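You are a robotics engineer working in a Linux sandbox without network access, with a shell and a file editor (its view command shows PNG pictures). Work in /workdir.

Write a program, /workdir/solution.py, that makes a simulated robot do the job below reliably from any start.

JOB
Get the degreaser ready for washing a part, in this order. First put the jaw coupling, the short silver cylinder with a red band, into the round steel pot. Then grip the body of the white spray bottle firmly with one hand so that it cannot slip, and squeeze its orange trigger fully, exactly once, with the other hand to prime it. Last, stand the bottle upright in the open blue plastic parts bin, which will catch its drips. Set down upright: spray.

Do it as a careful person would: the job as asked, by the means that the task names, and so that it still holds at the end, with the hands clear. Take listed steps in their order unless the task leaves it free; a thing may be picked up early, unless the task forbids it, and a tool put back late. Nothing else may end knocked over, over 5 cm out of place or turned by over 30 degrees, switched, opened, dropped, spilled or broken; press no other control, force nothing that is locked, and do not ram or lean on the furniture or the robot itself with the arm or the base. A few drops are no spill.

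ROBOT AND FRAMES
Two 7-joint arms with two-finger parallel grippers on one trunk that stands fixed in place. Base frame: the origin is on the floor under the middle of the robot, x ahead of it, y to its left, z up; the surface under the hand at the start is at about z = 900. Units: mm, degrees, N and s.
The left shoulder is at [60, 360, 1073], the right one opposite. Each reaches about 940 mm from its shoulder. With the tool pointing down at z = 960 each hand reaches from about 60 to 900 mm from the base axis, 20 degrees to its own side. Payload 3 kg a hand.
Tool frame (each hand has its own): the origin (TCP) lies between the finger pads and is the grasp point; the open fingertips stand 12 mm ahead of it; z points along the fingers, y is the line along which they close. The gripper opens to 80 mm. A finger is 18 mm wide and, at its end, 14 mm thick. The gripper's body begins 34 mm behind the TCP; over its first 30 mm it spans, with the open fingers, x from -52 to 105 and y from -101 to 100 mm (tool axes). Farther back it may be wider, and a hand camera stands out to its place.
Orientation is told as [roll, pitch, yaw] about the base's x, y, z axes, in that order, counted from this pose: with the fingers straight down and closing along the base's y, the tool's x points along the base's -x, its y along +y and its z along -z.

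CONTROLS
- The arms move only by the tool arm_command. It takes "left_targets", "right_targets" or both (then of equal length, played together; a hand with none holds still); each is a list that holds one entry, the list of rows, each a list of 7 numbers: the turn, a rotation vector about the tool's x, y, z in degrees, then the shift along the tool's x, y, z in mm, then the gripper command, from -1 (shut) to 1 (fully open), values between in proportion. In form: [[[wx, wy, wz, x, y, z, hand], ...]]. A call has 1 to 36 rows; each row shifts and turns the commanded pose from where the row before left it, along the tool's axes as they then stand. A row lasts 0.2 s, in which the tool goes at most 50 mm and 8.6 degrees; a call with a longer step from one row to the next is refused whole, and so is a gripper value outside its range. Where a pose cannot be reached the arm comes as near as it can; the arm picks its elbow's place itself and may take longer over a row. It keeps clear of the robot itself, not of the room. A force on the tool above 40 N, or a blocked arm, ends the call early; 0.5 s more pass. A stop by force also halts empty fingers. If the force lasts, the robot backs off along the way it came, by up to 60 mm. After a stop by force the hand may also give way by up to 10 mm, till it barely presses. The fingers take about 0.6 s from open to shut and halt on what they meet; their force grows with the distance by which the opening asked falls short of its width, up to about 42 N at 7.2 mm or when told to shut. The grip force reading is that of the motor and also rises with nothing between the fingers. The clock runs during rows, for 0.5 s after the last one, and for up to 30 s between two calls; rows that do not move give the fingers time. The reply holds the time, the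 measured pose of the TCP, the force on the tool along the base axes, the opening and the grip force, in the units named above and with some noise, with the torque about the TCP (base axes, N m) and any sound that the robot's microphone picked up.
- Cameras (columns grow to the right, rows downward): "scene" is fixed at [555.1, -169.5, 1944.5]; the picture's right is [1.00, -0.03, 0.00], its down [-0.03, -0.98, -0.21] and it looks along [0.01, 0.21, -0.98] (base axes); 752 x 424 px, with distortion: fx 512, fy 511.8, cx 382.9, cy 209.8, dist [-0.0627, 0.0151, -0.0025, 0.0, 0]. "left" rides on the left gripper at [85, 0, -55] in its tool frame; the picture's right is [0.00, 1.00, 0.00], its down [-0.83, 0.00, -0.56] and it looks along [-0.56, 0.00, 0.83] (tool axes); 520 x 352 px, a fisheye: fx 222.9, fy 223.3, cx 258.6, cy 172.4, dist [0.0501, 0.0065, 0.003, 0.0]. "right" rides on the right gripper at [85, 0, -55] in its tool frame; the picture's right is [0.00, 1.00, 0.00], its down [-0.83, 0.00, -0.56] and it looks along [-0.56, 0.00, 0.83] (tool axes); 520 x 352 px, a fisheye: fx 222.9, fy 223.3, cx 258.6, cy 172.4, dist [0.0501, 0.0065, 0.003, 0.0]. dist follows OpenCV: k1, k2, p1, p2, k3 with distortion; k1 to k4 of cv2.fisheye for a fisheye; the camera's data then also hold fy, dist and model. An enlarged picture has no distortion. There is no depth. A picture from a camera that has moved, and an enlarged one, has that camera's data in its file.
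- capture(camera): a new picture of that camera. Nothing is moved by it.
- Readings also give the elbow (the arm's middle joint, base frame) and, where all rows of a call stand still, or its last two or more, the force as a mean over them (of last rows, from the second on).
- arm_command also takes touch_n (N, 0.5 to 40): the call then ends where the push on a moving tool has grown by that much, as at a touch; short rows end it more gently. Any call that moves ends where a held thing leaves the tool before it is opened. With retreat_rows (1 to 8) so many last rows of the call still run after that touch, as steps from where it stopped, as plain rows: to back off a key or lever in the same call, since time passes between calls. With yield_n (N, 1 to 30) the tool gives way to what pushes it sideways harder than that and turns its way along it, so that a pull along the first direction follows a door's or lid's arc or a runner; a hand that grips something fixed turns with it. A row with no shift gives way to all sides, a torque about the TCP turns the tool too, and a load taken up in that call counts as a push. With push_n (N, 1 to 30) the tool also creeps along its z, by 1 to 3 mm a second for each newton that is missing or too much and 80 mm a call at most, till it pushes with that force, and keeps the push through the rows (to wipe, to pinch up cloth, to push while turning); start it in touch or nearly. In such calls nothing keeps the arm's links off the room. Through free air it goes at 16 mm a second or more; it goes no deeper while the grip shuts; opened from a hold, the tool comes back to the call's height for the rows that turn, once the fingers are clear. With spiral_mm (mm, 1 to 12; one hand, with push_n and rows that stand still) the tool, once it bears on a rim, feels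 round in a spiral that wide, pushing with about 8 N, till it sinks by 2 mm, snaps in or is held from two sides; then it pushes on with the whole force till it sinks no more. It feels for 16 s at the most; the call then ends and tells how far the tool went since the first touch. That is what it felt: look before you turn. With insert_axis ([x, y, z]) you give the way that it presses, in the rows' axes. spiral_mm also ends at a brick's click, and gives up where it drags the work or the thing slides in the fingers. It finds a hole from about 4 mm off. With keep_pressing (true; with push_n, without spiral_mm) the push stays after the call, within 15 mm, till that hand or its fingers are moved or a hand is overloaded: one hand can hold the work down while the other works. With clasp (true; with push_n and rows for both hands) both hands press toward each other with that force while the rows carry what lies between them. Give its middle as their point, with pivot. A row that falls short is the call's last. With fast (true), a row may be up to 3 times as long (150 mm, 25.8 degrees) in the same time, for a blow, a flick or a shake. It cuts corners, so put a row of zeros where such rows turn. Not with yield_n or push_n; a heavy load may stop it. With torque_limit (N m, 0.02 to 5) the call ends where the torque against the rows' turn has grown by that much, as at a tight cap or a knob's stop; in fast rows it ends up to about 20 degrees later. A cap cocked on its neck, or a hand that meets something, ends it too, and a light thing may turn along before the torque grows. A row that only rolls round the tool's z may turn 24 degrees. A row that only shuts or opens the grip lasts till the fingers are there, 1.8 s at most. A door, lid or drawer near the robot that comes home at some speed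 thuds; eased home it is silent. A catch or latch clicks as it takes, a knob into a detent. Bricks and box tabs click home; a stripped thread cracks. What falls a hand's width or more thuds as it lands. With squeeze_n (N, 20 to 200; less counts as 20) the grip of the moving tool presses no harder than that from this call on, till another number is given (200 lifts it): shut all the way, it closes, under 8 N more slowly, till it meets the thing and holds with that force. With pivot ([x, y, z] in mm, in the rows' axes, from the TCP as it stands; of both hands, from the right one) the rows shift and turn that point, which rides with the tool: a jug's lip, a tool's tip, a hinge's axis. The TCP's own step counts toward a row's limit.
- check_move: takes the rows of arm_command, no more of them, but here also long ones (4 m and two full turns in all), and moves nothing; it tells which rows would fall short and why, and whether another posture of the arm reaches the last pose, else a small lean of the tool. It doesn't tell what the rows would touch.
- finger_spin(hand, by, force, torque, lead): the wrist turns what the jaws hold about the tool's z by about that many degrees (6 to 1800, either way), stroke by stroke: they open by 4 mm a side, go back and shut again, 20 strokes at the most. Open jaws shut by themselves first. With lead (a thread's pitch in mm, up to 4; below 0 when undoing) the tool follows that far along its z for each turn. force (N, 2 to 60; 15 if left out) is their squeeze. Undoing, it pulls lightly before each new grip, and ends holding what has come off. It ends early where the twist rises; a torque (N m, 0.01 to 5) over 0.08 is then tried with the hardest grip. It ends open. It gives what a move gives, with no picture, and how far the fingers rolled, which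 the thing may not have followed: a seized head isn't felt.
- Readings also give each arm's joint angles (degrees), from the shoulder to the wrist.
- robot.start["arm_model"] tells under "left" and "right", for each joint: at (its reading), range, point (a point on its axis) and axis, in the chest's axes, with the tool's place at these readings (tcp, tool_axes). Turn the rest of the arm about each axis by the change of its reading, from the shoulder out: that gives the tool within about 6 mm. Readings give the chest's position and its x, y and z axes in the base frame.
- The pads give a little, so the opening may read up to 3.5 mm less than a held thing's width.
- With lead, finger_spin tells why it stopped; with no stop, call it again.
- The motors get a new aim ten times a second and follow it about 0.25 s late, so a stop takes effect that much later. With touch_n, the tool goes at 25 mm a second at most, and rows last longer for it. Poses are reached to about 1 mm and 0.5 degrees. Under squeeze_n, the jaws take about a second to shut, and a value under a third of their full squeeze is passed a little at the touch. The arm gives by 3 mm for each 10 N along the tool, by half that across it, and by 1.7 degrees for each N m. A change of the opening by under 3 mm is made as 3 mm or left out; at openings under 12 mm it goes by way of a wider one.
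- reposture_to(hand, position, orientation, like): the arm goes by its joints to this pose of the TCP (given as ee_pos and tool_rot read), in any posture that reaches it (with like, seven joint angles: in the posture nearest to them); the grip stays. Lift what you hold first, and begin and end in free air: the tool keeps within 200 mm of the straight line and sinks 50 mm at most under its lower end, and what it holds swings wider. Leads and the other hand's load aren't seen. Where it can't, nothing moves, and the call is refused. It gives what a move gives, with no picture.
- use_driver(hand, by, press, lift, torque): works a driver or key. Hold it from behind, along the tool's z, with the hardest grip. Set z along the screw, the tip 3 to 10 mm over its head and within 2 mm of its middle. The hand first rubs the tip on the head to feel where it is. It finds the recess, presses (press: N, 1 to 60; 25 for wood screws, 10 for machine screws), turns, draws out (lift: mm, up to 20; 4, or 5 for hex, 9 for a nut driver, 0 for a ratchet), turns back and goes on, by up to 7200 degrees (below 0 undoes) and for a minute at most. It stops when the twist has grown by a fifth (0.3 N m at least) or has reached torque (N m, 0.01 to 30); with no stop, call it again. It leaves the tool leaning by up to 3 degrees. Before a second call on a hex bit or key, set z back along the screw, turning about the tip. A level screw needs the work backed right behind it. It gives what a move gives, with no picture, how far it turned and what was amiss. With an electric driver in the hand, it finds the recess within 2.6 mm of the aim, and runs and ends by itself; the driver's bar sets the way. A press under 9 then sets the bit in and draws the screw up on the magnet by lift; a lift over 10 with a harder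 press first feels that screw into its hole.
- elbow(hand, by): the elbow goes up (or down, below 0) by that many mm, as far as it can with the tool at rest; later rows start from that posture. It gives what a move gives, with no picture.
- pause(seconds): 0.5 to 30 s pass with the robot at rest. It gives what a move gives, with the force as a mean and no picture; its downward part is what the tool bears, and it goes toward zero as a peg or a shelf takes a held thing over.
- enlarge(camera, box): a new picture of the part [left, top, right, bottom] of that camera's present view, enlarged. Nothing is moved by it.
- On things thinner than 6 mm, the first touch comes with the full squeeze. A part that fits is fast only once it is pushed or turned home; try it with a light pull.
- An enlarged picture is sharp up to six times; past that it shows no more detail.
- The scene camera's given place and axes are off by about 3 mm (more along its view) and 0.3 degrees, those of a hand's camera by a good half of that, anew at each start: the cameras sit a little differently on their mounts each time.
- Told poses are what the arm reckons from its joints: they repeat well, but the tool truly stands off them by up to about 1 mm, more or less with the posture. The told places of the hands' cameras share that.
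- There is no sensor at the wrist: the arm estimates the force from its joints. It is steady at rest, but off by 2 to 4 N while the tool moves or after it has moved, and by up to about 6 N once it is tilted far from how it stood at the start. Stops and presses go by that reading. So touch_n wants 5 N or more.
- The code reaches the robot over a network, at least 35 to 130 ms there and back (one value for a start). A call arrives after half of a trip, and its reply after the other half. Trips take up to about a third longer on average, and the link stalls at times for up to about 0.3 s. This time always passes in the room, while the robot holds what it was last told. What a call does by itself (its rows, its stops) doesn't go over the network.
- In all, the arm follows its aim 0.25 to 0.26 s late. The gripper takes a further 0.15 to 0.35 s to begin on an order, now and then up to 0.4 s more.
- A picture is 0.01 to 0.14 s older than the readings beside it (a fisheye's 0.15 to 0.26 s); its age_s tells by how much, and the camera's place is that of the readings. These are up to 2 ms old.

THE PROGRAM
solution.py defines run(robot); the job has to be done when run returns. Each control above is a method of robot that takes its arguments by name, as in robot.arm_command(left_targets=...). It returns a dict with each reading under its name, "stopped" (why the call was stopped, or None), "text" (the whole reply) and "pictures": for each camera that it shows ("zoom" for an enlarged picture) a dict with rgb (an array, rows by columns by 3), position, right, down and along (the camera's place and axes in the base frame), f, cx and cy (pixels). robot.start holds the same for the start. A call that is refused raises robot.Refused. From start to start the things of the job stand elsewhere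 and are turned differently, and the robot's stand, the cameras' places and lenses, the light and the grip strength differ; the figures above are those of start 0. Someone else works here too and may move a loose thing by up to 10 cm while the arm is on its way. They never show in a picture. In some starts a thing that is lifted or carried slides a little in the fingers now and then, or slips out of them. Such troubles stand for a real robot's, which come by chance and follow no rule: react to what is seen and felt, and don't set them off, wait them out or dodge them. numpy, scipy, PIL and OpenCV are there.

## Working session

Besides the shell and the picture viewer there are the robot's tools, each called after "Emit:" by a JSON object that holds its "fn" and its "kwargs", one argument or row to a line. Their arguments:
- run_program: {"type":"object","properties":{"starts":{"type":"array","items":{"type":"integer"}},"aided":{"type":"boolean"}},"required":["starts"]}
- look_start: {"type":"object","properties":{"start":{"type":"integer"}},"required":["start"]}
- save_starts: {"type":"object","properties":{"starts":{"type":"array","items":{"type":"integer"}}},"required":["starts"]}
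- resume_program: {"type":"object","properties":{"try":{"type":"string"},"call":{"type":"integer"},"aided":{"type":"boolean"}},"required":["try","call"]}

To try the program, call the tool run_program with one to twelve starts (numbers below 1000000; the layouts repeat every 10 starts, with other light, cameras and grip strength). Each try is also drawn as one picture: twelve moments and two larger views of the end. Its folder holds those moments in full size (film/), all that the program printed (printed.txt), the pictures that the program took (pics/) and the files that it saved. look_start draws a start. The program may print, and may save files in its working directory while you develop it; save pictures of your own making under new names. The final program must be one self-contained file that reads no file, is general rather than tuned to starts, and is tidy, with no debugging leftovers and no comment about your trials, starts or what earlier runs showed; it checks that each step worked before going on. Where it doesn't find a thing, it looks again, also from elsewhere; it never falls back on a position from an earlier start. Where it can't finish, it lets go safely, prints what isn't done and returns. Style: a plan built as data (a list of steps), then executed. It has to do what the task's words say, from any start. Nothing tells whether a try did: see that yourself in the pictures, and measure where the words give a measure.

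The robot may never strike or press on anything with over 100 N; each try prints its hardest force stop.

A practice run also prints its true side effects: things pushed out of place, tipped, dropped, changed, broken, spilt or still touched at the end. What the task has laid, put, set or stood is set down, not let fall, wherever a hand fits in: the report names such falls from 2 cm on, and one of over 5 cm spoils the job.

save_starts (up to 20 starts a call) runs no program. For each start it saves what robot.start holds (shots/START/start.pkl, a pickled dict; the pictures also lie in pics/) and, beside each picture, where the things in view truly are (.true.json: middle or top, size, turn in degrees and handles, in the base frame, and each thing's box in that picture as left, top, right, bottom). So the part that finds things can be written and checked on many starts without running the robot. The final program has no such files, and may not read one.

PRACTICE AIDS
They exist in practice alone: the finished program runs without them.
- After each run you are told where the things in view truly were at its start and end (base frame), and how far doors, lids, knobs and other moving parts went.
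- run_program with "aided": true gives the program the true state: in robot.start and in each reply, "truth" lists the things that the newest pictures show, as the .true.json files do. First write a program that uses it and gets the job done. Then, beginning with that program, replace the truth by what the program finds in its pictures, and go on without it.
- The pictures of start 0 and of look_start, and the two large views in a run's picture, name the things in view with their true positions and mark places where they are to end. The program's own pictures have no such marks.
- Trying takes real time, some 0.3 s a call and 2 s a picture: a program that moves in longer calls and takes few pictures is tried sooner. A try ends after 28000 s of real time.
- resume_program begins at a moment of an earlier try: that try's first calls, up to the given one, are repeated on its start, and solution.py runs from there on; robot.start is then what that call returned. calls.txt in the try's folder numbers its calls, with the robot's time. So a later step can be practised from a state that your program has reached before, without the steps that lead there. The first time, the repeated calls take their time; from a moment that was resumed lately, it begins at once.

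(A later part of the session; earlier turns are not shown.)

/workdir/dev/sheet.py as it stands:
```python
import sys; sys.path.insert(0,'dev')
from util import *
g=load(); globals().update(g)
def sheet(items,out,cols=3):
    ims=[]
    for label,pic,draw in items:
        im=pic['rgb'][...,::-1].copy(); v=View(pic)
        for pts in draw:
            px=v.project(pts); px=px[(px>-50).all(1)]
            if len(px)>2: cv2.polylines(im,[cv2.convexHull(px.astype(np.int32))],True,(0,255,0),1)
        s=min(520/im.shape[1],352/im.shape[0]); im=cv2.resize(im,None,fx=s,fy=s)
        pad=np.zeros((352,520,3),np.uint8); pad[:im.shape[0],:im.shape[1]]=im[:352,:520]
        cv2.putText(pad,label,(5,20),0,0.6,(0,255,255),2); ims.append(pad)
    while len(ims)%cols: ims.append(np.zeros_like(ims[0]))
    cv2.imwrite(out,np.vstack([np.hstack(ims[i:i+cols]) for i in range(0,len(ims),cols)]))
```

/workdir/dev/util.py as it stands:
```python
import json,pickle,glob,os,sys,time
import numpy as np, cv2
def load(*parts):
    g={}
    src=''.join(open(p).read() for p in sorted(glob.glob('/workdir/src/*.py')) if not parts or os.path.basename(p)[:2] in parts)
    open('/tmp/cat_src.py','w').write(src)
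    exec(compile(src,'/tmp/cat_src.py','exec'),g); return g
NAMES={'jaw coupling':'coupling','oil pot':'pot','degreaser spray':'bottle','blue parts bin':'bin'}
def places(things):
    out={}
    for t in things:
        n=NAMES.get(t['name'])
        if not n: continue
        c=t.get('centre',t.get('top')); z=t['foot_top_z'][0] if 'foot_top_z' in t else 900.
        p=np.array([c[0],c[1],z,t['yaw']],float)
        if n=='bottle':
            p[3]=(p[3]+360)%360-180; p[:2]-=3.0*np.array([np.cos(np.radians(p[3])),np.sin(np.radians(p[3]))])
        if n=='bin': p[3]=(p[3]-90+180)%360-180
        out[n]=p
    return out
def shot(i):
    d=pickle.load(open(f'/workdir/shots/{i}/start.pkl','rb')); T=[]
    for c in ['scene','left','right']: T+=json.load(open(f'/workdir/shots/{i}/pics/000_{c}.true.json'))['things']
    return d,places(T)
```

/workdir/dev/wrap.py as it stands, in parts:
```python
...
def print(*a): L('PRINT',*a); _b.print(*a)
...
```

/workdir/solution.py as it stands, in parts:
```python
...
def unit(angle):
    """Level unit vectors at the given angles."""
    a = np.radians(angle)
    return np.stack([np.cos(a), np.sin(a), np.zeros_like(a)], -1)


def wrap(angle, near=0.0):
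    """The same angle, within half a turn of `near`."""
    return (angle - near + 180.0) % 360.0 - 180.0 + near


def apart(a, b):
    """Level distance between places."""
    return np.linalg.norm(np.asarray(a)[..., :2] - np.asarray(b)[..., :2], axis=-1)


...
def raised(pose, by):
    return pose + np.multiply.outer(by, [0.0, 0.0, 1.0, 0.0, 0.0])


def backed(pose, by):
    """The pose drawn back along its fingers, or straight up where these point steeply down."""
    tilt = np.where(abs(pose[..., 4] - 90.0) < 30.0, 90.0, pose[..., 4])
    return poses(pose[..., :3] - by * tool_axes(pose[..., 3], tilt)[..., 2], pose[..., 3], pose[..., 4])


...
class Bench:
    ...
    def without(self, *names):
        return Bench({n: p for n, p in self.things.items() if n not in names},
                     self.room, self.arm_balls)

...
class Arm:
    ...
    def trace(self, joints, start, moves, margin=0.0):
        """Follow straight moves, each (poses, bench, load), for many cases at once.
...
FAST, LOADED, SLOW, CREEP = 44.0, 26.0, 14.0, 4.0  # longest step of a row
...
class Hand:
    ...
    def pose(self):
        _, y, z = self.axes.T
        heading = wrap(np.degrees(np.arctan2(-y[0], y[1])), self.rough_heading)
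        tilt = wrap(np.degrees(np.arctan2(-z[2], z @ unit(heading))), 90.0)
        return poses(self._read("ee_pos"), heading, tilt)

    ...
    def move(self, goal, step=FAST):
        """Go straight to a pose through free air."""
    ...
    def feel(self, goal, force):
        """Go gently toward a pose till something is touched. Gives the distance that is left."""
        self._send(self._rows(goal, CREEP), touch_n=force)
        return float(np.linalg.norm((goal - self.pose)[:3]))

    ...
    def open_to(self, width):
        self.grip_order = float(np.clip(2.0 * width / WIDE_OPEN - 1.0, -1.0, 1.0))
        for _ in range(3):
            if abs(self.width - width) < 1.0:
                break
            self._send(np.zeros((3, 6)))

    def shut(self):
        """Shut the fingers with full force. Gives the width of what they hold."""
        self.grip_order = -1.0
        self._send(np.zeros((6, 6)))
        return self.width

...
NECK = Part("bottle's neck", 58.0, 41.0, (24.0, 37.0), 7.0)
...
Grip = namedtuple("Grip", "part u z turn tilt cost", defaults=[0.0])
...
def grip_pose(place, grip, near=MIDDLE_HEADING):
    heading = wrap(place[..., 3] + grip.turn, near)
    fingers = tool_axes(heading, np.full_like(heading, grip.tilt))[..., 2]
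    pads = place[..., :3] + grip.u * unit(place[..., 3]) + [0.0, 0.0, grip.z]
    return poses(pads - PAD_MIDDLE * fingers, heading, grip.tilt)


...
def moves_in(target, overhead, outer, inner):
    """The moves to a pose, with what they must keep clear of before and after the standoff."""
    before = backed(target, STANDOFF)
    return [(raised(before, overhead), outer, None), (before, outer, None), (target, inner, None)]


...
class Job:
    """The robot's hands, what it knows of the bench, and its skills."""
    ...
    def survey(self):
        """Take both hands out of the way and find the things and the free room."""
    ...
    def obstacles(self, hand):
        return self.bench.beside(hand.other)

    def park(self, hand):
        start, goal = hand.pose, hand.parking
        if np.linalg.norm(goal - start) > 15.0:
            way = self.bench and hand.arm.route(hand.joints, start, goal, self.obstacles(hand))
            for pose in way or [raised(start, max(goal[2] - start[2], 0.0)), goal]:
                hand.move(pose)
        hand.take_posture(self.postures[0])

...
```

```bash
cd /workdir && cut -c1-170 runs/020_start9/printed.txt; python - <<'E'
import sys; sys.path.insert(0,'dev')
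from sheet import *
P=pickle.load(open('runs/020_start9/P.pkl','rb'))
sheet([(f'{t} {so}',pic,[]) for t,so,pic,pl in P],'/tmp/a.png',4)
E
```

```text
turn 88
  d 0 axis [3.0, 0.6] moved [0.0, 0.0, 0.0] z 1035.0 tilt 0 trig [([743.0, -111.0, 1125.0], -0.0)] 
      shut 29.0 43.0 [4.8, -1.7, 0.8] axis [3.0, 0.8] moved [0.0, 0.0, 0.0] z 1035.0 tilt 0 trig [([742.0, -111.0, 1125.0], -0.0)]
  d 6 axis [-2.2, -0.4] moved [0.0, 0.0, 0.0] z 1035.0 tilt 0 trig [([742.0, -111.0, 1125.0], -0.0)] 
      shut 29.1 42.7 [5.0, -1.3, 3.5] axis [-2.3, -0.2] moved [0.0, 0.0, 0.0] z 1035.0 tilt 0 trig [([741.0, -111.0, 1126.0], -0.0)]
  d 10 axis [-7.5, -0.9] moved [1.0, -0.2, 3.0] z 1035.0 tilt 0 trig [([743.0, -110.0, 1125.0], -0.0)] 
      shut 28.7 42.7 [7.3, -1.5, 2.4] axis [-7.4, 0.4] moved [0.0, -0.2, 3.0] z 1035.0 tilt 0 trig [([741.0, -110.0, 1126.0], -0.0)]
  d 13 axis [-10.3, -2.0] moved [2.1, -0.3, 5.0] z 1035.0 tilt 0 trig [([743.0, -109.0, 1125.0], -0.0)] 
      shut 26.9 42.8 [5.3, 0.1, 2.2] axis [-11.1, 0.3] moved [0.1, -1.3, 5.0] z 1035.0 tilt 1 trig [([741.0, -109.0, 1126.0], -0.0)]
  d 16 axis [-14.2, -3.0] moved [3.1, -0.4, 8.0] z 1035.0 tilt 0 trig [([743.0, -106.0, 1125.0], -0.0)] 
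      shut 11.1 42.7 [5.4, -1.2, 5.3] axis [-20.9, 0.2] moved [1.1, -7.3, 6.0] z 1036.0 tilt 2 trig [([741.0, -111.0, 1126.0], -0.0)]
turn 60
  d 0 axis [3.3, -0.1] moved [0.0, 0.0, 0.0] z 1035.0 tilt 0 trig [([745.0, -120.0, 1125.0], -0.0)] 
      shut 29.1 43.5 [4.7, -1.7, -0.2] axis [3.3, 0.2] moved [0.0, 0.0, 0.0] z 1035.0 tilt 0 trig [([745.0, -120.0, 1125.0], -0.0)]
  d 6 axis [-2.5, -0.0] moved [0.0, 0.0, 0.0] z 1035.0 tilt 0 trig [([745.0, -119.0, 1125.0], -0.0)] 
      shut 29.1 43.2 [5.2, -2.5, 1.7] axis [-4.2, 0.3] moved [-1.0, -0.1, 1.0] z 1035.0 tilt 0 trig [([744.0, -119.0, 1125.0], -0.0)]
  d 10 axis [-4.3, -0.2] moved [1.0, 1.9, 1.0] z 1035.0 tilt 1 trig [([746.0, -116.0, 1125.0], -0.0)] 
      shut 29.0 43.3 [1.0, -4.8, -0.1] axis [-7.1, 0.3] moved [0.0, -0.1, 1.0] z 1035.0 tilt 0 trig [([745.0, -119.0, 1125.0], -0.0)]
  d 13 axis [-8.6, -1.7] moved [2.0, 0.9, 1.0] z 1036.0 tilt 1 trig [([749.0, -118.0, 1125.0], -0.0)] 
      shut 27.2 43.5 [3.7, -3.2, -0.6] axis [-10.0, 0.1] moved [0.0, -0.1, 1.0] z 1035.0 tilt 0 trig [([745.0, -120.0, 1125.0], -0.0)]
  d 16 axis [-11.2, -2.4] moved [3.0, 1.0, 0.0] z 1036.0 tilt 2 trig [([751.0, -118.0, 1125.0], -0.0)] 
      shut 11.9 42.7 [2.3, -1.8, 2.3] axis [-20.9, -0.6] moved [-1.1, -7.7, -5.0] z 1036.0 tilt 2 trig [([744.0, -127.0, 1126.0], -0.0)]
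turn 35
no
turn -15
  d 0 axis [2.5, -0.2] moved [0.0, 0.0, 0.0] z 1035.0 tilt 0 trig [([745.0, -139.0, 1125.0], -0.0)] 
      shut 28.9 43.6 [3.0, -0.3, -4.9] axis [2.5, -0.1] moved [0.0, 0.0, 0.0] z 1035.0 tilt 0 trig [([745.0, -138.0, 1125.0], -0.0)]
  d 6 axis [-2.6, -0.1] moved [0.0, 0.0, 0.0] z 1035.0 tilt 0 trig [([745.0, -138.0, 1125.0], -0.0)] 
      shut 29.0 42.8 [2.3, 1.5, -4.5] axis [-2.5, -0.0] moved [0.0, 0.0, 0.0] z 1035.0 tilt 0 trig [([745.0, -138.0, 1125.0], -0.0)]
  d 10 axis [-6.9, 0.0] moved [0.0, 0.0, 0.0] z 1035.0 tilt 0 trig [([745.0, -138.0, 1125.0], -0.0)] 
      shut 28.9 42.9 [4.3, -0.8, -4.3] axis [-7.0, 0.2] moved [0.0, 0.0, 0.0] z 1035.0 tilt 0 trig [([745.0, -138.0, 1125.0], -0.0)]
  d 13 axis [-10.1, -0.5] moved [0.0, 0.0, 0.0] z 1035.0 tilt 0 trig [([745.0, -138.0, 1125.0], -0.0)] 
      shut 27.5 43.4 [3.3, 0.3, -4.3] axis [-10.2, -0.2] moved [-0.0, 0.1, -1.0] z 1035.0 tilt 0 trig [([745.0, -139.0, 1125.0], -0.0)]
  d 16 axis [-12.6, -0.3] moved [-0.0, 0.1, -1.0] z 1035.0 tilt 0 trig [([745.0, -139.0, 1125.0], -0.0)] 
      shut 16.4 43.9 [3.8, 2.3, -3.0] axis [-17.4, 0.2] moved [-4.0, 1.0, 0.0] z 1035.0 tilt 1 trig [([741.0, -137.0, 1126.0], -0.0)]
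  d 19 axis [-14.6, -0.0] moved [0.0, 0.0, 0.0] z 1035.0 tilt 1 trig [([746.0, -139.0, 1125.0], -0.0)] 
      shut 15.7 42.7 [1.5, 3.1, -3.7] axis [-18.4, 0.1] moved [-2.0, 0.1, -1.0] z 1035.0 tilt 0 trig [([744.0, -139.0, 1125.0], -0.0)]
```

```bash
cd /workdir && cat > /tmp/exp.py <<'E'

def _bottle(r):
    for t in r.get('truth') or []:
        if t['name']=='degreaser spray':
            p=np.array([*t['centre'][:2],900.,wrap(t['yaw']+180)]); p[:2]-=3*unit(p[3])[:2]
            return p,t['centre'][2],t.get('tilt',0)
def run(robot):
    job=Job(robot); job.survey(); rng=np.random.default_rng(int(robot.start['left_ee_pos'][0]*10+robot.start['right_ee_pos'][1]*10)%1000)
    def state(h):
        p,z,t=_bottle(h.reading); rel=(np.array([p[0],p[1],z])-h.pose[:3])@np.array([unit(h.pose[3]+180),unit(h.pose[3]+270),[0,0,1]]).T
        return np.round([*rel,t,h.width]).astype(int)
    n=0
    while n<8:
        for h in job.hands: job.park(h)
        place,_,tilt=_bottle(robot.capture(camera='scene')); job.bench.things['bottle']=place.copy()
        if tilt>3: print('TIPPED'); return
        opts=[]
        for h in job.hands:
            ob=job.obstacles(h)
            for turn in range(-90,91,15):
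                g=Grip(NECK,0,197,turn+180,180); t=grip_pose(place,g); mv=moves_in(t,150,ob,ob.without('bottle'))
                c=h.arm.trace(h.joints,h.pose,mv+[(raised(t,116),ob.without('bottle'),None),(backed(raised(t,116),100),ob.without('bottle'),None)],5)[1][0]
                if np.isfinite(c): opts.append((c+rng.uniform(0,3),turn,h,t,mv,g))
        if not opts: print('no grip'); return
        _,turn,h,t,mv,g=min(opts,key=lambda o:o[0]); print('grip',h.name,turn,end=': ')
        h.open_to(58); h.move(mv[0][0]); h.move(backed(raised(t,-12),110)); first=True
        while n<8:
            place,_,tilt=_bottle(h.reading); t=grip_pose(place,g,t[3]); t0=raised(t,-12)
            if tilt>2 or abs(wrap(t[3]-h.pose[3]))>12: h.move(backed(h.pose,90),SLOW); break
            h.move(backed(t0,25),LOADED)
            if apart(_bottle(h.reading)[0],place)>6: h.move(backed(t0,110)); print('moved'); break
            h.move(t0,SLOW); h.open_to(38); h.move(t,CREEP); t=backed(t,-18); h.move(t,CREEP)
            n+=1; h.shut(); s0=last=state(h); lift=(32,116)[n%2]; up=raised(t,lift); event=False
            try:
                for k,p in enumerate((up,backed(up,100),up)):
                    h.move(p,SLOW); s=state(h)
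                    if first and k==0: print(s0.tolist(),s.tolist(),end=' '); first=False; last=s
                    if abs(s-last)[2:].max()>1 and (k or abs(s-last)[2:].max()>2): print(f'[{n}.{k} lift {lift} {s.tolist()}]',end=' '); event=True
                    last=s
                h.feel(raised(t,-5),10)
            except Setback as e: print(f'[{n} OUT lift {lift} {state(h).tolist()}]',end=' '); event=True
            h.open_to(38); a=state(h); h.move(backed(t0,-8),CREEP); h.open_to(70); b=state(h); h.move(backed(t0,25),SLOW)
            if event or b[3]>1: print('rel',a.tolist(),b.tolist(),state(h).tolist(),end=' ')
            else: print('.',end='')
        print()
    h.move(backed(h.pose,80),SLOW)
E
cat src/*.py /tmp/exp.py > solution.py
```

```text
(no output)
```

Emit:
{"fn": "run_program", "kwargs": {
  "starts": [41,42,44,34,39,26,37,22,35,38,23,13],
  "aided": true
}}

```text
start 41: the program crashed; ended at 192 s after 89 calls; force stops 0; side effects: none; picture: runs/021_start41/film.png
truly, at the start (base frame, mm): jaw coupling middle [690.0, -462.0, 928.0], turned 85.0 degrees; oil pot middle [616.0, -112.0, 940.0], turned -19.0 degrees; degreaser spray middle [796.0, -220.0, 1035.0], turned 179.0 degrees; degreaser spray trigger middle [833.0, -221.0, 1125.0], turned to -0.0 degrees (shut 0.0, open 20.0); blue parts bin top [626.0, 244.0, 904.0], turned 126.0 degrees; belt pulley middle [600.0, -456.0, 915.0], turned -93.0 degrees; blue parts bin middle [626.0, 244.0, 945.0], turned 126.0 degrees; sponge middle [370.0, -270.0, 916.0]; bow shackle middle [470.0, -556.0, 910.0], turned -86.0 degrees; housing blank middle [350.0, 50.0, 915.0], turned -86.0 degrees; housing blank middle [350.0, 170.0, 915.0], turned -93.0 degrees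; bow shackle middle [350.0, -556.0, 910.0], turned -93.0 degrees; hand file middle [750.0, -550.0, 911.0], turned -93.0 degrees; housing blank middle [350.0, -70.0, 915.0], turned -79.0 degrees
truly, at the end (base frame, mm): jaw coupling middle [690.0, -462.0, 928.0], turned 85.0 degrees; oil pot middle [616.0, -112.0, 940.0], turned -19.0 degrees; degreaser spray middle [834.0, -237.0, 1035.0], turned 141.0 degrees; degreaser spray trigger middle [862.0, -260.0, 1125.0], turned to -0.0 degrees (shut 0.0, open 20.0); blue parts bin top [626.0, 244.0, 904.0], turned 126.0 degrees; shop rag middle [970.0, -44.0, 901.0], its own corners [[839.0, 16.0, 901.0], [839.0, 13.0, 903.0], [1099.0, 12.0, 903.0], [1100.0, 14.0, 901.0]], 52% lying open; hand file middle [750.0, -550.0, 911.0], turned -93.0 degrees; belt pulley middle [600.0, -456.0, 915.0], turned -93.0 degrees
truly, parts that move: degreaser spray trigger turns from 0 (shut) to 20 (open) degrees: -0 at the start, -0 to -0 on the way, -0 at the end
grip right -45: [-14, 1, -62, 1, 25] [-12, 1, -63, 3, 24] ..[3.1 lift 116 [-18, 0, -64, 1, 17]] rel [-17, 7, -62, 2, 38] [-3, 0, -45, 0, 70] [28, 0, -50, 0, 70] .[5.0 lift 116 [-10, 1, -64, 4, 24]] [5 OUT lift 116 [-11, 1, -64, 4, 24]] rel [-9, 7, -64, 5, 38] [-4, 13, -51, 1, 70] [30, 12, -50, 0, 70] Traceback (most recent call last):
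  File "<frozen runpy>", line 203, in _run_module_as_main
  File "<frozen runpy>", line 88, in _run_code
  File "solution.py", line 1463, in run
    h.move(backed(t0,25),LOADED)
    ~~~~~~^^^^^^^^^^^^^^^^^^^^^^
  File "solution.py", line 802, in move
    raise Setback(f"the {self.name} hand fell short of a pose")
<run_path>.Setback: the right hand fell short of a pose

start 42: the program ran to its end; ended at 284 s after 132 calls; force stops 0; side effects: none; picture: runs/021_start42/film.png
truly, at the start (base frame, mm): jaw coupling middle [705.0, -166.0, 928.0], turned -61.0 degrees; oil pot middle [559.0, 322.0, 940.0], turned 90.0 degrees; degreaser spray middle [818.0, -140.0, 1035.0], turned -99.0 degrees; degreaser spray trigger middle [824.0, -103.0, 1125.0], turned to -0.0 degrees (shut 0.0, open 20.0); blue parts bin top [702.0, 117.0, 904.0], turned -20.0 degrees; sponge middle [370.0, -170.0, 916.0]; blue parts bin middle [702.0, 117.0, 945.0], turned -20.0 degrees; belt pulley middle [600.0, -321.0, 915.0], turned -93.0 degrees; housing blank middle [350.0, 270.0, 915.0], turned -93.0 degrees; housing blank middle [350.0, 30.0, 915.0], turned -79.0 degrees
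truly, at the end (base frame, mm): jaw coupling middle [705.0, -166.0, 928.0], turned -61.0 degrees; oil pot middle [559.0, 322.0, 940.0], turned 90.0 degrees; degreaser spray middle [816.0, -125.0, 1035.0], turned -75.0 degrees; degreaser spray trigger middle [807.0, -90.0, 1125.0], turned to -0.0 degrees (shut 0.0, open 20.0); blue parts bin top [702.0, 117.0, 904.0], turned -20.0 degrees; hand file middle [750.0, -450.0, 911.0], turned -93.0 degrees; belt pulley middle [600.0, -321.0, 915.0], turned -93.0 degrees; shop rag middle [970.0, 56.0, 901.0], its own corners [[839.0, 116.0, 901.0], [839.0, 113.0, 903.0], [1099.0, 112.0, 903.0], [1100.0, 114.0, 901.0]], 52% lying open; wire brush middle [900.0, -550.0, 920.0], turned -90.0 degrees; blue parts bin middle [702.0, 117.0, 945.0], turned -20.0 degrees; housing blank middle [350.0, 270.0, 915.0], turned -93.0 degrees; bow shackle middle [470.0, -456.0, 910.0], turned -86.0 degrees
truly, parts that move: degreaser spray trigger turns from 0 (shut) to 20 (open) degrees: -0 at the start, -0 to -0 on the way, -0 at the end
grip right -30: [-17, -1, -64, 1, 17] [-16, 0, -64, 2, 16] ........

start 44: the program ran to its end; ended at 283 s after 133 calls; force stops 0; side effects: none; picture: runs/021_start44/film.png
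truly, at the start (base frame, mm): jaw coupling middle [713.0, -268.0, 928.0], turned -34.0 degrees; oil pot middle [631.0, -39.0, 940.0], turned -26.0 degrees; degreaser spray middle [792.0, -142.0, 1035.0], turned -75.0 degrees; degreaser spray trigger middle [783.0, -106.0, 1125.0], turned to -0.0 degrees (shut 0.0, open 20.0); blue parts bin top [849.0, 167.0, 904.0], turned 77.0 degrees; housing blank middle [350.0, 220.0, 915.0], turned -93.0 degrees; housing blank middle [350.0, 100.0, 915.0], turned -86.0 degrees; belt pulley middle [600.0, -399.0, 915.0], turned -93.0 degrees; bow shackle middle [470.0, -506.0, 910.0], turned -86.0 degrees; housing blank middle [350.0, -20.0, 915.0], turned -79.0 degrees; hand file middle [750.0, -500.0, 911.0], turned -93.0 degrees
truly, at the end (base frame, mm): jaw coupling middle [713.0, -268.0, 928.0], turned -34.0 degrees; oil pot middle [631.0, -39.0, 940.0], turned -26.0 degrees; degreaser spray middle [796.0, -135.0, 1035.0], turned -80.0 degrees; degreaser spray trigger middle [790.0, -99.0, 1125.0], turned to -0.0 degrees (shut 0.0, open 20.0); blue parts bin top [849.0, 167.0, 904.0], turned 77.0 degrees; hand file middle [750.0, -500.0, 911.0], turned -93.0 degrees; belt pulley middle [600.0, -399.0, 915.0], turned -93.0 degrees; shop rag middle [970.0, 6.0, 901.0], its own corners [[839.0, 66.0, 901.0], [839.0, 63.0, 903.0], [1099.0, 62.0, 903.0], [1100.0, 64.0, 901.0]], 52% lying open; housing blank middle [350.0, 220.0, 915.0], turned -93.0 degrees; wire brush middle [900.0, -600.0, 920.0], turned -90.0 degrees; bow shackle middle [470.0, -506.0, 910.0], turned -86.0 degrees; blue parts bin middle [849.0, 167.0, 945.0], turned 77.0 degrees
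truly, parts that move: degreaser spray trigger turns from 0 (shut) to 20 (open) degrees: -0 at the start, -0 to -0 on the way, -0 at the end
grip right -15: [-17, 0, -63, 1, 17] [-16, -1, -64, 2, 17] ........

start 34: the program crashed; ended at 239 s after 106 calls; force stops 0; side effects: none; picture: runs/021_start34/film.png
truly, at the start (base frame, mm): jaw coupling middle [713.0, -268.0, 928.0], turned -34.0 degrees; oil pot middle [631.0, -39.0, 940.0], turned -26.0 degrees; degreaser spray middle [792.0, -142.0, 1035.0], turned -75.0 degrees; blue parts bin top [849.0, 167.0, 904.0], turned 77.0 degrees; belt pulley middle [600.0, -399.0, 915.0], turned -93.0 degrees; housing blank middle [350.0, 100.0, 915.0], turned -86.0 degrees; sponge middle [370.0, -220.0, 916.0]; housing blank middle [350.0, 220.0, 915.0], turned -93.0 degrees; bow shackle middle [470.0, -506.0, 910.0], turned -86.0 degrees; housing blank middle [350.0, -20.0, 915.0], turned -79.0 degrees; bow shackle middle [350.0, -506.0, 910.0], turned -93.0 degrees
truly, at the end (base frame, mm): jaw coupling middle [704.0, -281.0, 928.0], turned -39.0 degrees; oil pot middle [631.0, -39.0, 940.0], turned -26.0 degrees; degreaser spray middle [810.0, -130.0, 1035.0], turned -111.0 degrees; degreaser spray trigger middle [823.0, -95.0, 1125.0], turned to -0.0 degrees (shut 0.0, open 20.0); blue parts bin top [849.0, 167.0, 904.0], turned 77.0 degrees; shop rag middle [970.0, 6.0, 901.0], its own corners [[839.0, 66.0, 901.0], [839.0, 63.0, 903.0], [1099.0, 62.0, 903.0], [1100.0, 64.0, 901.0]], 52% lying open; blue parts bin middle [849.0, 167.0, 945.0], turned 77.0 degrees; belt pulley middle [600.0, -399.0, 915.0], turned -93.0 degrees; hand file middle [750.0, -500.0, 911.0],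 turned -93.0 degrees; housing blank middle [350.0, 220.0, 915.0], turned -93.0 degrees
truly, parts that move: degreaser spray trigger turns from 0 (shut) to 20 (open) degrees: -0 at the start, -0 to -0 on the way, -0 at the end
grip right -45: [-13, 0, -62, 1, 27] [-12, 1, -62, 1, 27] ....[5.0 lift 116 [-19, 0, -64, 0, 15]] rel [-16, 5, -64, 3, 38] [-7, -1, -44, 0, 70] [27, 0, -51, 0, 70] [6.0 lift 32 [-6, 0, -64, 4, 27]] rel [-6, 3, -64, 4, 38] [14, -1, -51, 0, 70] [46, -2, -50, 0, 70] Traceback (most recent call last):
  File "<frozen runpy>", line 203, in _run_module_as_main
  File "<frozen runpy>", line 88, in _run_code
  File "solution.py", line 1465, in run
    h.move(t0,SLOW); h.open_to(38); h.move(t,CREEP); t=backed(t,-18); h.move(t,CREEP)
    ~~~~~~^^^^^^^^^
  File "solution.py", line 802, in move
    raise Setback(f"the {self.name} hand fell short of a pose")
<run_path>.Setback: the right hand fell short of a pose

start 39: the program crashed; ended at 131 s after 55 calls; force stops 1, the hardest at 44 N; side effects: degreaser is still touched; degreaser trigger is still touched; picture: runs/021_start39/film.png
truly, at the start (base frame, mm): jaw coupling middle [770.0, -253.0, 928.0], turned -48.0 degrees; oil pot middle [469.0, 163.0, 940.0], turned 77.0 degrees; degreaser spray middle [706.0, -118.0, 1035.0], turned -170.0 degrees; degreaser spray trigger middle [743.0, -111.0, 1125.0], turned to -0.0 degrees (shut 0.0, open 20.0); blue parts bin top [675.0, 209.0, 904.0], turned -15.0 degrees; blue parts bin middle [675.0, 209.0, 945.0], turned -15.0 degrees; belt pulley middle [600.0, -253.0, 915.0], turned -93.0 degrees; sponge middle [370.0, -270.0, 916.0]; housing blank middle [350.0, 170.0, 915.0], turned -93.0 degrees; housing blank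 middle [350.0, -70.0, 915.0], turned -79.0 degrees; bow shackle middle [470.0, -556.0, 910.0], turned -86.0 degrees
truly, at the end (base frame, mm): jaw coupling middle [783.0, -272.0, 928.0], turned -54.0 degrees; oil pot middle [469.0, 163.0, 940.0], turned 77.0 degrees; degreaser spray middle [706.0, -168.0, 1041.0], turned -133.0 degrees; degreaser spray trigger middle [744.0, -123.0, 1118.0], turned to -0.0 degrees (shut 0.0, open 20.0); blue parts bin top [675.0, 209.0, 904.0], turned -15.0 degrees; belt pulley middle [600.0, -253.0, 915.0], turned -93.0 degrees; shop rag middle [970.0, -44.0, 901.0], its own corners [[839.0, 16.0, 901.0], [839.0, 13.0, 903.0], [1099.0, 12.0, 903.0], [1100.0, 14.0, 901.0]], 52% lying open; blue parts bin middle [675.0, 209.0, 945.0], turned -15.0 degrees; sponge middle [370.0, -270.0, 916.0]; housing blank middle [350.0, -70.0, 915.0], turned -79.0 degrees; hand file middle [750.0, -550.0, 911.0], turned -93.0 degrees
truly, parts that move: degreaser spray trigger turns from 0 (shut) to 20 (open) degrees: -0 at the start, -0 to -0 on the way, -0 at the end
grip right 90: [-22, 0, -62, 2, 11] [-22, 0, -63, 3, 11] ..[3.0 lift 116 [-22, 0, -63, 3, 11]] [3 OUT lift 116 [-23, -1, -62, 3, 11]] Traceback (most recent call last):
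  File "<frozen runpy>", line 203, in _run_module_as_main
  File "<frozen runpy>", line 88, in _run_code
  File "solution.py", line 1475, in run
    h.open_to(38); a=state(h); h.move(backed(t0,-8),CREEP); h.open_to(70); b=state(h); h.move(backed(t0,25),SLOW)
                               ~~~~~~^^^^^^^^^^^^^^^^^^^^^
  File "solution.py", line 800, in move
    raise Setback(f"the {self.name} hand was {stopped}")
<run_path>.Setback: the right hand was stopped in row 17 (right hand): the force on the tool passed its limit at 44 N (the readings are from after the stop); the commanded pose is now the measured one

start 26: the program ran to its end; ended at 142 s after 63 calls; force stops 0; side effects: degreaser tipped; degreaser on the floor; bench bin was pushed out of place; degreaser was dropped, not set down; picture: runs/021_start26/film.png
truly, at the start (base frame, mm): jaw coupling middle [773.0, -247.0, 928.0], turned -154.0 degrees; oil pot middle [523.0, -22.0, 940.0], turned 19.0 degrees; degreaser spray middle [722.0, 122.0, 1035.0], turned -177.0 degrees; degreaser spray trigger middle [758.0, 124.0, 1125.0], turned to -0.0 degrees (shut 0.0, open 20.0); blue parts bin top [502.0, 312.0, 904.0], turned -168.0 degrees; blue parts bin middle [502.0, 312.0, 945.0], turned -168.0 degrees; housing blank middle [350.0, 220.0, 915.0], turned -93.0 degrees; belt pulley middle [600.0, -261.0, 915.0], turned -93.0 degrees; housing blank middle [350.0, 100.0, 915.0], turned -86.0 degrees; sponge middle [370.0, -220.0, 916.0]; housing blank middle [350.0, -20.0, 915.0], turned -79.0 degrees
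truly, at the end (base frame, mm): jaw coupling middle [773.0, -247.0, 928.0], turned -154.0 degrees; oil pot middle [523.0, -22.0, 940.0], turned 19.0 degrees; degreaser spray middle [83.0, 341.0, 138.0], turned 25.0 degrees; degreaser spray trigger middle [30.0, 281.0, 194.0], turned to -0.0 degrees (shut 0.0, open 20.0); blue parts bin top [890.0, 915.0, 4.0], turned 123.0 degrees; bow shackle middle [350.0, -506.0, 910.0], turned -93.0 degrees; bow shackle middle [470.0, -506.0, 910.0], turned -86.0 degrees; sponge middle [370.0, -220.0, 916.0]; housing blank middle [350.0, 220.0, 915.0], turned -93.0 degrees
truly, parts that move: degreaser spray trigger turns from 0 (shut) to 20 (open) degrees: -0 at the start, -0 to -0 on the way, -0 at the end
grip left -60: [-11, -1, -61, 2, 28] [-11, 0, -61, 1, 28] .[2.1 lift 32 [-21, 0, -64, 2, 13]] rel [-19, 3, -64, 2, 38] [-11, -1, -50, 0, 70] [22, -1, -50, 0, 70] rel [-27, -8, -79, 12, 38] [-13, -2, -46, 15, 70] [-3, -22, -52, 6, 70] 
TIPPED

start 37: the program ran to its end; ended at 282 s after 131 calls; force stops 0; side effects: none; picture: runs/021_start37/film.png
truly, at the start (base frame, mm): jaw coupling middle [749.0, -318.0, 928.0], turned -164.0 degrees; oil pot middle [695.0, -194.0, 940.0], turned -6.0 degrees; degreaser spray middle [574.0, -213.0, 1035.0], turned 121.0 degrees; degreaser spray trigger middle [593.0, -245.0, 1125.0], turned to -0.0 degrees (shut 0.0, open 20.0); blue parts bin top [718.0, 249.0, 904.0], turned 144.0 degrees; bow shackle middle [520.0, -506.0, 910.0], turned -86.0 degrees; bow shackle middle [400.0, -506.0, 910.0], turned -93.0 degrees; sponge middle [420.0, -220.0, 916.0]; housing blank middle [400.0, 100.0, 915.0], turned -86.0 degrees; housing blank middle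 [400.0, 220.0, 915.0], turned -93.0 degrees; belt pulley middle [650.0, -472.0, 915.0], turned -93.0 degrees; housing blank middle [400.0, -20.0, 915.0], turned -79.0 degrees
truly, at the end (base frame, mm): jaw coupling middle [749.0, -318.0, 928.0], turned -164.0 degrees; oil pot middle [695.0, -194.0, 940.0], turned -6.0 degrees; degreaser spray middle [568.0, -208.0, 1035.0], turned 113.0 degrees; degreaser spray trigger middle [583.0, -242.0, 1125.0], turned to -0.0 degrees (shut 0.0, open 20.0); blue parts bin top [718.0, 249.0, 904.0], turned 144.0 degrees; housing blank middle [400.0, -20.0, 915.0], turned -79.0 degrees; sponge middle [420.0, -220.0, 916.0]; housing blank middle [400.0, 100.0, 915.0], turned -86.0 degrees; housing blank middle [400.0, 220.0, 915.0], turned -93.0 degrees; belt pulley middle [650.0, -472.0, 915.0], turned -93.0 degrees; blue parts bin middle [718.0, 249.0, 945.0], turned 144.0 degrees; bow shackle middle [520.0, -506.0, 910.0], turned -86.0 degrees; main bench screw drawer middle [476.0, 30.0, 665.0], slid to 0.0 (shut 0.0, open 400.0); bow shackle middle [400.0, -506.0, 910.0], turned -93.0 degrees
truly, parts that move: degreaser spray trigger turns from 0 (shut) to 20 (open) degrees: -0 at the start, -0 to -0 on the way, -0 at the end; main bench screw drawer slides from 0 (shut) to 400 (open) mm: 0 at the start, 0 to 0 on the way, 0 at the end
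grip right 0: [-18, 1, -63, 0, 16] [-18, 0, -63, 1, 16] ........

start 22: the program ran to its end; ended at 313 s after 141 calls; force stops 0; side effects: none; picture: runs/021_start22/film.png
truly, at the start (base frame, mm): jaw coupling middle [705.0, -166.0, 928.0], turned -61.0 degrees; oil pot middle [559.0, 322.0, 940.0], turned 90.0 degrees; degreaser spray middle [818.0, -140.0, 1035.0], turned -99.0 degrees; degreaser spray trigger middle [824.0, -103.0, 1125.0], turned to -0.0 degrees (shut 0.0, open 20.0); blue parts bin top [702.0, 117.0, 904.0], turned -20.0 degrees; housing blank middle [350.0, 150.0, 915.0], turned -86.0 degrees; housing blank middle [350.0, 270.0, 915.0], turned -93.0 degrees; belt pulley middle [600.0, -321.0, 915.0], turned -93.0 degrees; blue parts bin middle [702.0, 117.0, 945.0], turned -20.0 degrees; housing blank middle [350.0, 30.0, 915.0], turned -79.0 degrees; sponge middle [370.0, -170.0, 916.0]; bow shackle middle [470.0, -456.0, 910.0], turned -86.0 degrees; hand file middle [750.0, -450.0, 911.0], turned -93.0 degrees; bow shackle middle [350.0, -456.0, 910.0], turned -93.0 degrees
truly, at the end (base frame, mm): jaw coupling middle [705.0, -166.0, 928.0], turned -61.0 degrees; oil pot middle [559.0, 322.0, 940.0], turned 90.0 degrees; degreaser spray middle [830.0, -139.0, 1035.0], turned -120.0 degrees; degreaser spray trigger middle [849.0, -108.0, 1125.0], turned to -0.0 degrees (shut 0.0, open 20.0); blue parts bin top [702.0, 117.0, 904.0], turned -20.0 degrees; belt pulley middle [600.0, -321.0, 915.0], turned -93.0 degrees; hand file middle [750.0, -450.0, 911.0], turned -93.0 degrees; blue parts bin middle [702.0, 117.0, 945.0], turned -20.0 degrees; shop rag middle [970.0, 56.0, 901.0], its own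 corners [[839.0, 116.0, 901.0], [839.0, 113.0, 903.0], [1099.0, 112.0, 903.0], [1100.0, 114.0, 901.0]], 52% lying open; bow shackle middle [470.0, -456.0, 910.0], turned -86.0 degrees; housing blank middle [350.0, 270.0, 915.0], turned -93.0 degrees; sponge middle [370.0, -170.0, 916.0]; wire brush middle [900.0, -550.0, 920.0], turned -90.0 degrees
truly, parts that move: degreaser spray trigger turns from 0 (shut) to 20 (open) degrees: -0 at the start, -0 to -0 on the way, -0 at the end
grip right 0: [-18, 0, -63, 1, 18] [-16, 0, -63, 2, 17] ...
grip right -15: [-18, 0, -63, 0, 16] [-17, 1, -64, 1, 16] .....

start 35: the program ran to its end; ended at 316 s after 132 calls; force stops 0; side effects: none; picture: runs/021_start35/film.png
truly, at the start (base frame, mm): jaw coupling middle [633.0, -123.0, 928.0], turned -78.0 degrees; oil pot middle [642.0, 31.0, 940.0], turned 53.0 degrees; degreaser spray middle [758.0, -119.0, 1035.0], turned -178.0 degrees; degreaser spray trigger middle [795.0, -118.0, 1125.0], turned to -0.0 degrees (shut 0.0, open 20.0); blue parts bin top [812.0, 240.0, 904.0], turned -160.0 degrees; sponge middle [420.0, -220.0, 916.0]; blue parts bin middle [812.0, 240.0, 945.0], turned -160.0 degrees; housing blank middle [400.0, 220.0, 915.0], turned -93.0 degrees; housing blank middle [400.0, 100.0, 915.0], turned -86.0 degrees; housing blank middle [400.0, -20.0, 915.0], turned -79.0 degrees; bow shackle middle [400.0, -506.0, 910.0], turned -93.0 degrees; belt pulley middle [650.0, -406.0, 915.0], turned -93.0 degrees; bow shackle middle [520.0, -506.0, 910.0], turned -86.0 degrees
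truly, at the end (base frame, mm): jaw coupling middle [633.0, -123.0, 928.0], turned -78.0 degrees; oil pot middle [642.0, 31.0, 940.0], turned 53.0 degrees; degreaser spray middle [726.0, -204.0, 1035.0], turned 178.0 degrees; degreaser spray trigger middle [762.0, -206.0, 1125.0], turned to -0.0 degrees (shut 0.0, open 20.0); blue parts bin top [812.0, 240.0, 904.0], turned -160.0 degrees; belt pulley middle [650.0, -406.0, 915.0], turned -93.0 degrees; hand file middle [800.0, -500.0, 911.0], turned -93.0 degrees; bow shackle middle [520.0, -506.0, 910.0], turned -86.0 degrees; sponge middle [420.0, -220.0, 916.0]; bow shackle middle [400.0, -506.0, 910.0], turned -93.0 degrees; housing blank middle [400.0, -20.0, 915.0], turned -79.0 degrees; housing blank middle [400.0, 220.0, 915.0], turned -93.0 degrees; sanding block middle [620.0, -700.0, 915.0], turned 0.0 degrees
truly, parts that move: degreaser spray trigger turns from 0 (shut) to 20 (open) degrees: -0 at the start, -0 to -0 on the way, -0 at the end
grip right 75: [-20, 1, -62, 2, 11] [-21, 1, -62, 3, 11] ........

start 38: the program crashed; ended at 159 s after 77 calls; force stops 0; side effects: none; picture: runs/021_start38/film.png
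truly, at the start (base frame, mm): jaw coupling middle [649.0, 133.0, 928.0], turned -96.0 degrees; oil pot middle [611.0, 271.0, 940.0], turned -123.0 degrees; degreaser spray middle [756.0, 94.0, 1035.0], turned -146.0 degrees; degreaser spray trigger middle [787.0, 115.0, 1125.0], turned to -0.0 degrees (shut 0.0, open 20.0); blue parts bin top [874.0, 326.0, 904.0], turned -112.0 degrees; housing blank middle [450.0, 270.0, 915.0], turned -93.0 degrees; housing blank middle [450.0, 30.0, 915.0], turned -79.0 degrees; sponge middle [470.0, -170.0, 916.0]; housing blank middle [450.0, 150.0, 915.0], turned -86.0 degrees
truly, at the end (base frame, mm): jaw coupling middle [649.0, 133.0, 928.0], turned -96.0 degrees; oil pot middle [611.0, 271.0, 940.0], turned -123.0 degrees; degreaser spray middle [761.0, 101.0, 1035.0], turned -170.0 degrees; degreaser spray trigger middle [797.0, 108.0, 1125.0], turned to -0.0 degrees (shut 0.0, open 20.0); blue parts bin top [874.0, 326.0, 904.0], turned -112.0 degrees; belt pulley middle [700.0, -166.0, 915.0], turned -93.0 degrees; blue parts bin middle [874.0, 326.0, 945.0], turned -112.0 degrees; housing blank middle [450.0, 30.0, 915.0], turned -79.0 degrees; housing blank middle [450.0, 150.0, 915.0], turned -86.0 degrees; shop rag middle [1070.0, 56.0, 901.0], its own corners [[939.0, 116.0, 901.0], [939.0, 113.0, 903.0], [1199.0, 112.0, 903.0], [1200.0, 114.0, 901.0]], 52% lying open; housing blank middle [450.0, 270.0, 915.0], turned -93.0 degrees; sponge middle [470.0, -170.0, 916.0]
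truly, parts that move: degreaser spray trigger turns from 0 (shut) to 20 (open) degrees: -0 at the start, -0 to -0 on the way, -0 at the end
grip right 30: [-17, 0, -63, 1, 16] [-16, 1, -63, 2, 16] ....Traceback (most recent call last):
  File "<frozen runpy>", line 203, in _run_module_as_main
  File "<frozen runpy>", line 88, in _run_code
  File "solution.py", line 1465, in run
    h.move(t0,SLOW); h.open_to(38); h.move(t,CREEP); t=backed(t,-18); h.move(t,CREEP)
    ~~~~~~^^^^^^^^^
  File "solution.py", line 802, in move
    raise Setback(f"the {self.name} hand fell short of a pose")
<run_path>.Setback: the right hand fell short of a pose

start 23: the program crashed; ended at 237 s after 96 calls; force stops 0; side effects: none; picture: runs/021_start23/film.png
truly, at the start (base frame, mm): jaw coupling middle [756.0, -225.0, 928.0], turned -11.0 degrees; oil pot middle [569.0, 132.0, 940.0], turned -155.0 degrees; degreaser spray middle [799.0, 96.0, 1035.0], turned -8.0 degrees; degreaser spray trigger middle [762.0, 101.0, 1125.0], turned to -0.0 degrees (shut 0.0, open 20.0); blue parts bin top [908.0, 296.0, 904.0], turned 2.0 degrees; belt pulley middle [650.0, -234.0, 915.0], turned -93.0 degrees; sponge middle [420.0, -220.0, 916.0]; housing blank middle [400.0, 220.0, 915.0], turned -93.0 degrees; housing blank middle [400.0, 100.0, 915.0], turned -86.0 degrees; housing blank middle [400.0, -20.0, 915.0], turned -79.0 degrees; bow shackle middle [520.0, -506.0, 910.0], turned -86.0 degrees; hand file middle [800.0, -500.0, 911.0], turned -93.0 degrees
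truly, at the end (base frame, mm): jaw coupling middle [756.0, -225.0, 928.0], turned -11.0 degrees; oil pot middle [569.0, 132.0, 940.0], turned -155.0 degrees; degreaser spray middle [766.0, 43.0, 1035.0], turned -55.0 degrees; degreaser spray trigger middle [745.0, 73.0, 1125.0], turned to -0.0 degrees (shut 0.0, open 20.0); blue parts bin top [908.0, 296.0, 904.0], turned 2.0 degrees; shop rag middle [1020.0, 6.0, 901.0], its own corners [[889.0, 66.0, 901.0], [889.0, 63.0, 903.0], [1149.0, 62.0, 903.0], [1150.0, 64.0, 901.0]], 52% lying open; belt pulley middle [650.0, -234.0, 915.0], turned -93.0 degrees; blue parts bin middle [908.0, 296.0, 945.0], turned 2.0 degrees; housing blank middle [400.0, -20.0, 915.0], turned -79.0 degrees; housing blank middle [400.0, 100.0, 915.0], turned -86.0 degrees; housing blank middle [400.0, 220.0, 915.0], turned -93.0 degrees; sponge middle [420.0, -220.0, 916.0]
truly, parts that move: degreaser spray trigger turns from 0 (shut) to 20 (open) degrees: -0 at the start, -0 to -0 on the way, -0 at the end
grip right -90: [-20, 0, -63, 2, 12] [-21, 0, -63, 3, 12] .
grip right -90: [-18, 1, -62, 1, 15] [-21, 1, -63, 3, 11] .[3.0 lift 116 [-21, 0, -63, 3, 12]] rel [-21, 4, -62, 3, 37] [-17, -1, -46, 1, 70] [14, 1, -50, 0, 70] ..Traceback (most recent call last):
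  File "<frozen runpy>", line 203, in _run_module_as_main
  File "<frozen runpy>", line 88, in _run_code
  File "solution.py", line 1465, in run
    h.move(t0,SLOW); h.open_to(38); h.move(t,CREEP); t=backed(t,-18); h.move(t,CREEP)
    ~~~~~~^^^^^^^^^
  File "solution.py", line 802, in move
    raise Setback(f"the {self.name} hand fell short of a pose")
<run_path>.Setback: the right hand fell short of a pose

start 13: the program ran to its end; ended at 352 s after 146 calls; force stops 0; side effects: none; picture: runs/021_start13/film.png
truly, at the start (base frame, mm): jaw coupling middle [756.0, -225.0, 928.0], turned -11.0 degrees; oil pot middle [569.0, 132.0, 940.0], turned -155.0 degrees; degreaser spray middle [799.0, 96.0, 1035.0], turned -8.0 degrees; degreaser spray trigger middle [762.0, 101.0, 1125.0], turned to -0.0 degrees (shut 0.0, open 20.0); blue parts bin top [908.0, 296.0, 904.0], turned 2.0 degrees; housing blank middle [400.0, 220.0, 915.0], turned -93.0 degrees; sponge middle [420.0, -220.0, 916.0]; housing blank middle [400.0, 100.0, 915.0], turned -86.0 degrees; belt pulley middle [650.0, -234.0, 915.0], turned -93.0 degrees; housing blank middle [400.0, -20.0, 915.0], turned -79.0 degrees
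truly, at the end (base frame, mm): jaw coupling middle [756.0, -225.0, 928.0], turned -11.0 degrees; oil pot middle [569.0, 132.0, 940.0], turned -155.0 degrees; degreaser spray middle [773.0, 66.0, 1035.0], turned -94.0 degrees; degreaser spray trigger middle [775.0, 103.0, 1125.0], turned to -0.0 degrees (shut 0.0, open 20.0); blue parts bin top [908.0, 296.0, 904.0], turned 2.0 degrees; belt pulley middle [650.0, -234.0, 915.0], turned -93.0 degrees; housing blank middle [400.0, -20.0, 915.0], turned -79.0 degrees; shop rag middle [1020.0, 6.0, 901.0], its own corners [[889.0, 66.0, 901.0], [889.0, 63.0, 903.0], [1149.0, 62.0, 903.0], [1150.0, 64.0, 901.0]], 52% lying open; housing blank middle [400.0, 100.0, 915.0], turned -86.0 degrees; sponge middle [420.0, -220.0, 916.0]; blue parts bin middle [908.0, 296.0, 945.0], turned 2.0 degrees; housing blank middle [400.0, 220.0, 915.0], turned -93.0 degrees
truly, parts that move: degreaser spray trigger turns from 0 (shut) to 20 (open) degrees: -0 at the start, -0 to -0 on the way, -0 at the end
grip right -90: [-20, 0, -63, 1, 13] [-22, -1, -63, 3, 11] ...
grip left -90: [-19, 0, -62, 1, 14] [-22, -1, -62, 3, 11] .[5.0 lift 116 [-22, 0, -63, 3, 11]] rel [-20, 1, -65, 1, 38] [-15, 2, -44, 0, 70] [22, 4, -49, 0, 70] 
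grip right -45: [-12, 0, -63, 1, 27] [-10, 0, -63, 2, 27] .[7.0 lift 116 [-17, 1, -64, 2, 16]] rel [-16, 7, -64, 1, 38] [-6, 7, -45, 1, 70] [28, 5, -50, 0, 70] [8.0 lift 32 [-17, 1, -63, 2, 17]] rel [-17, 7, -64, 2, 38] [-5, 5, -45, 0, 70] [28, 4, -50, 0, 70]
```

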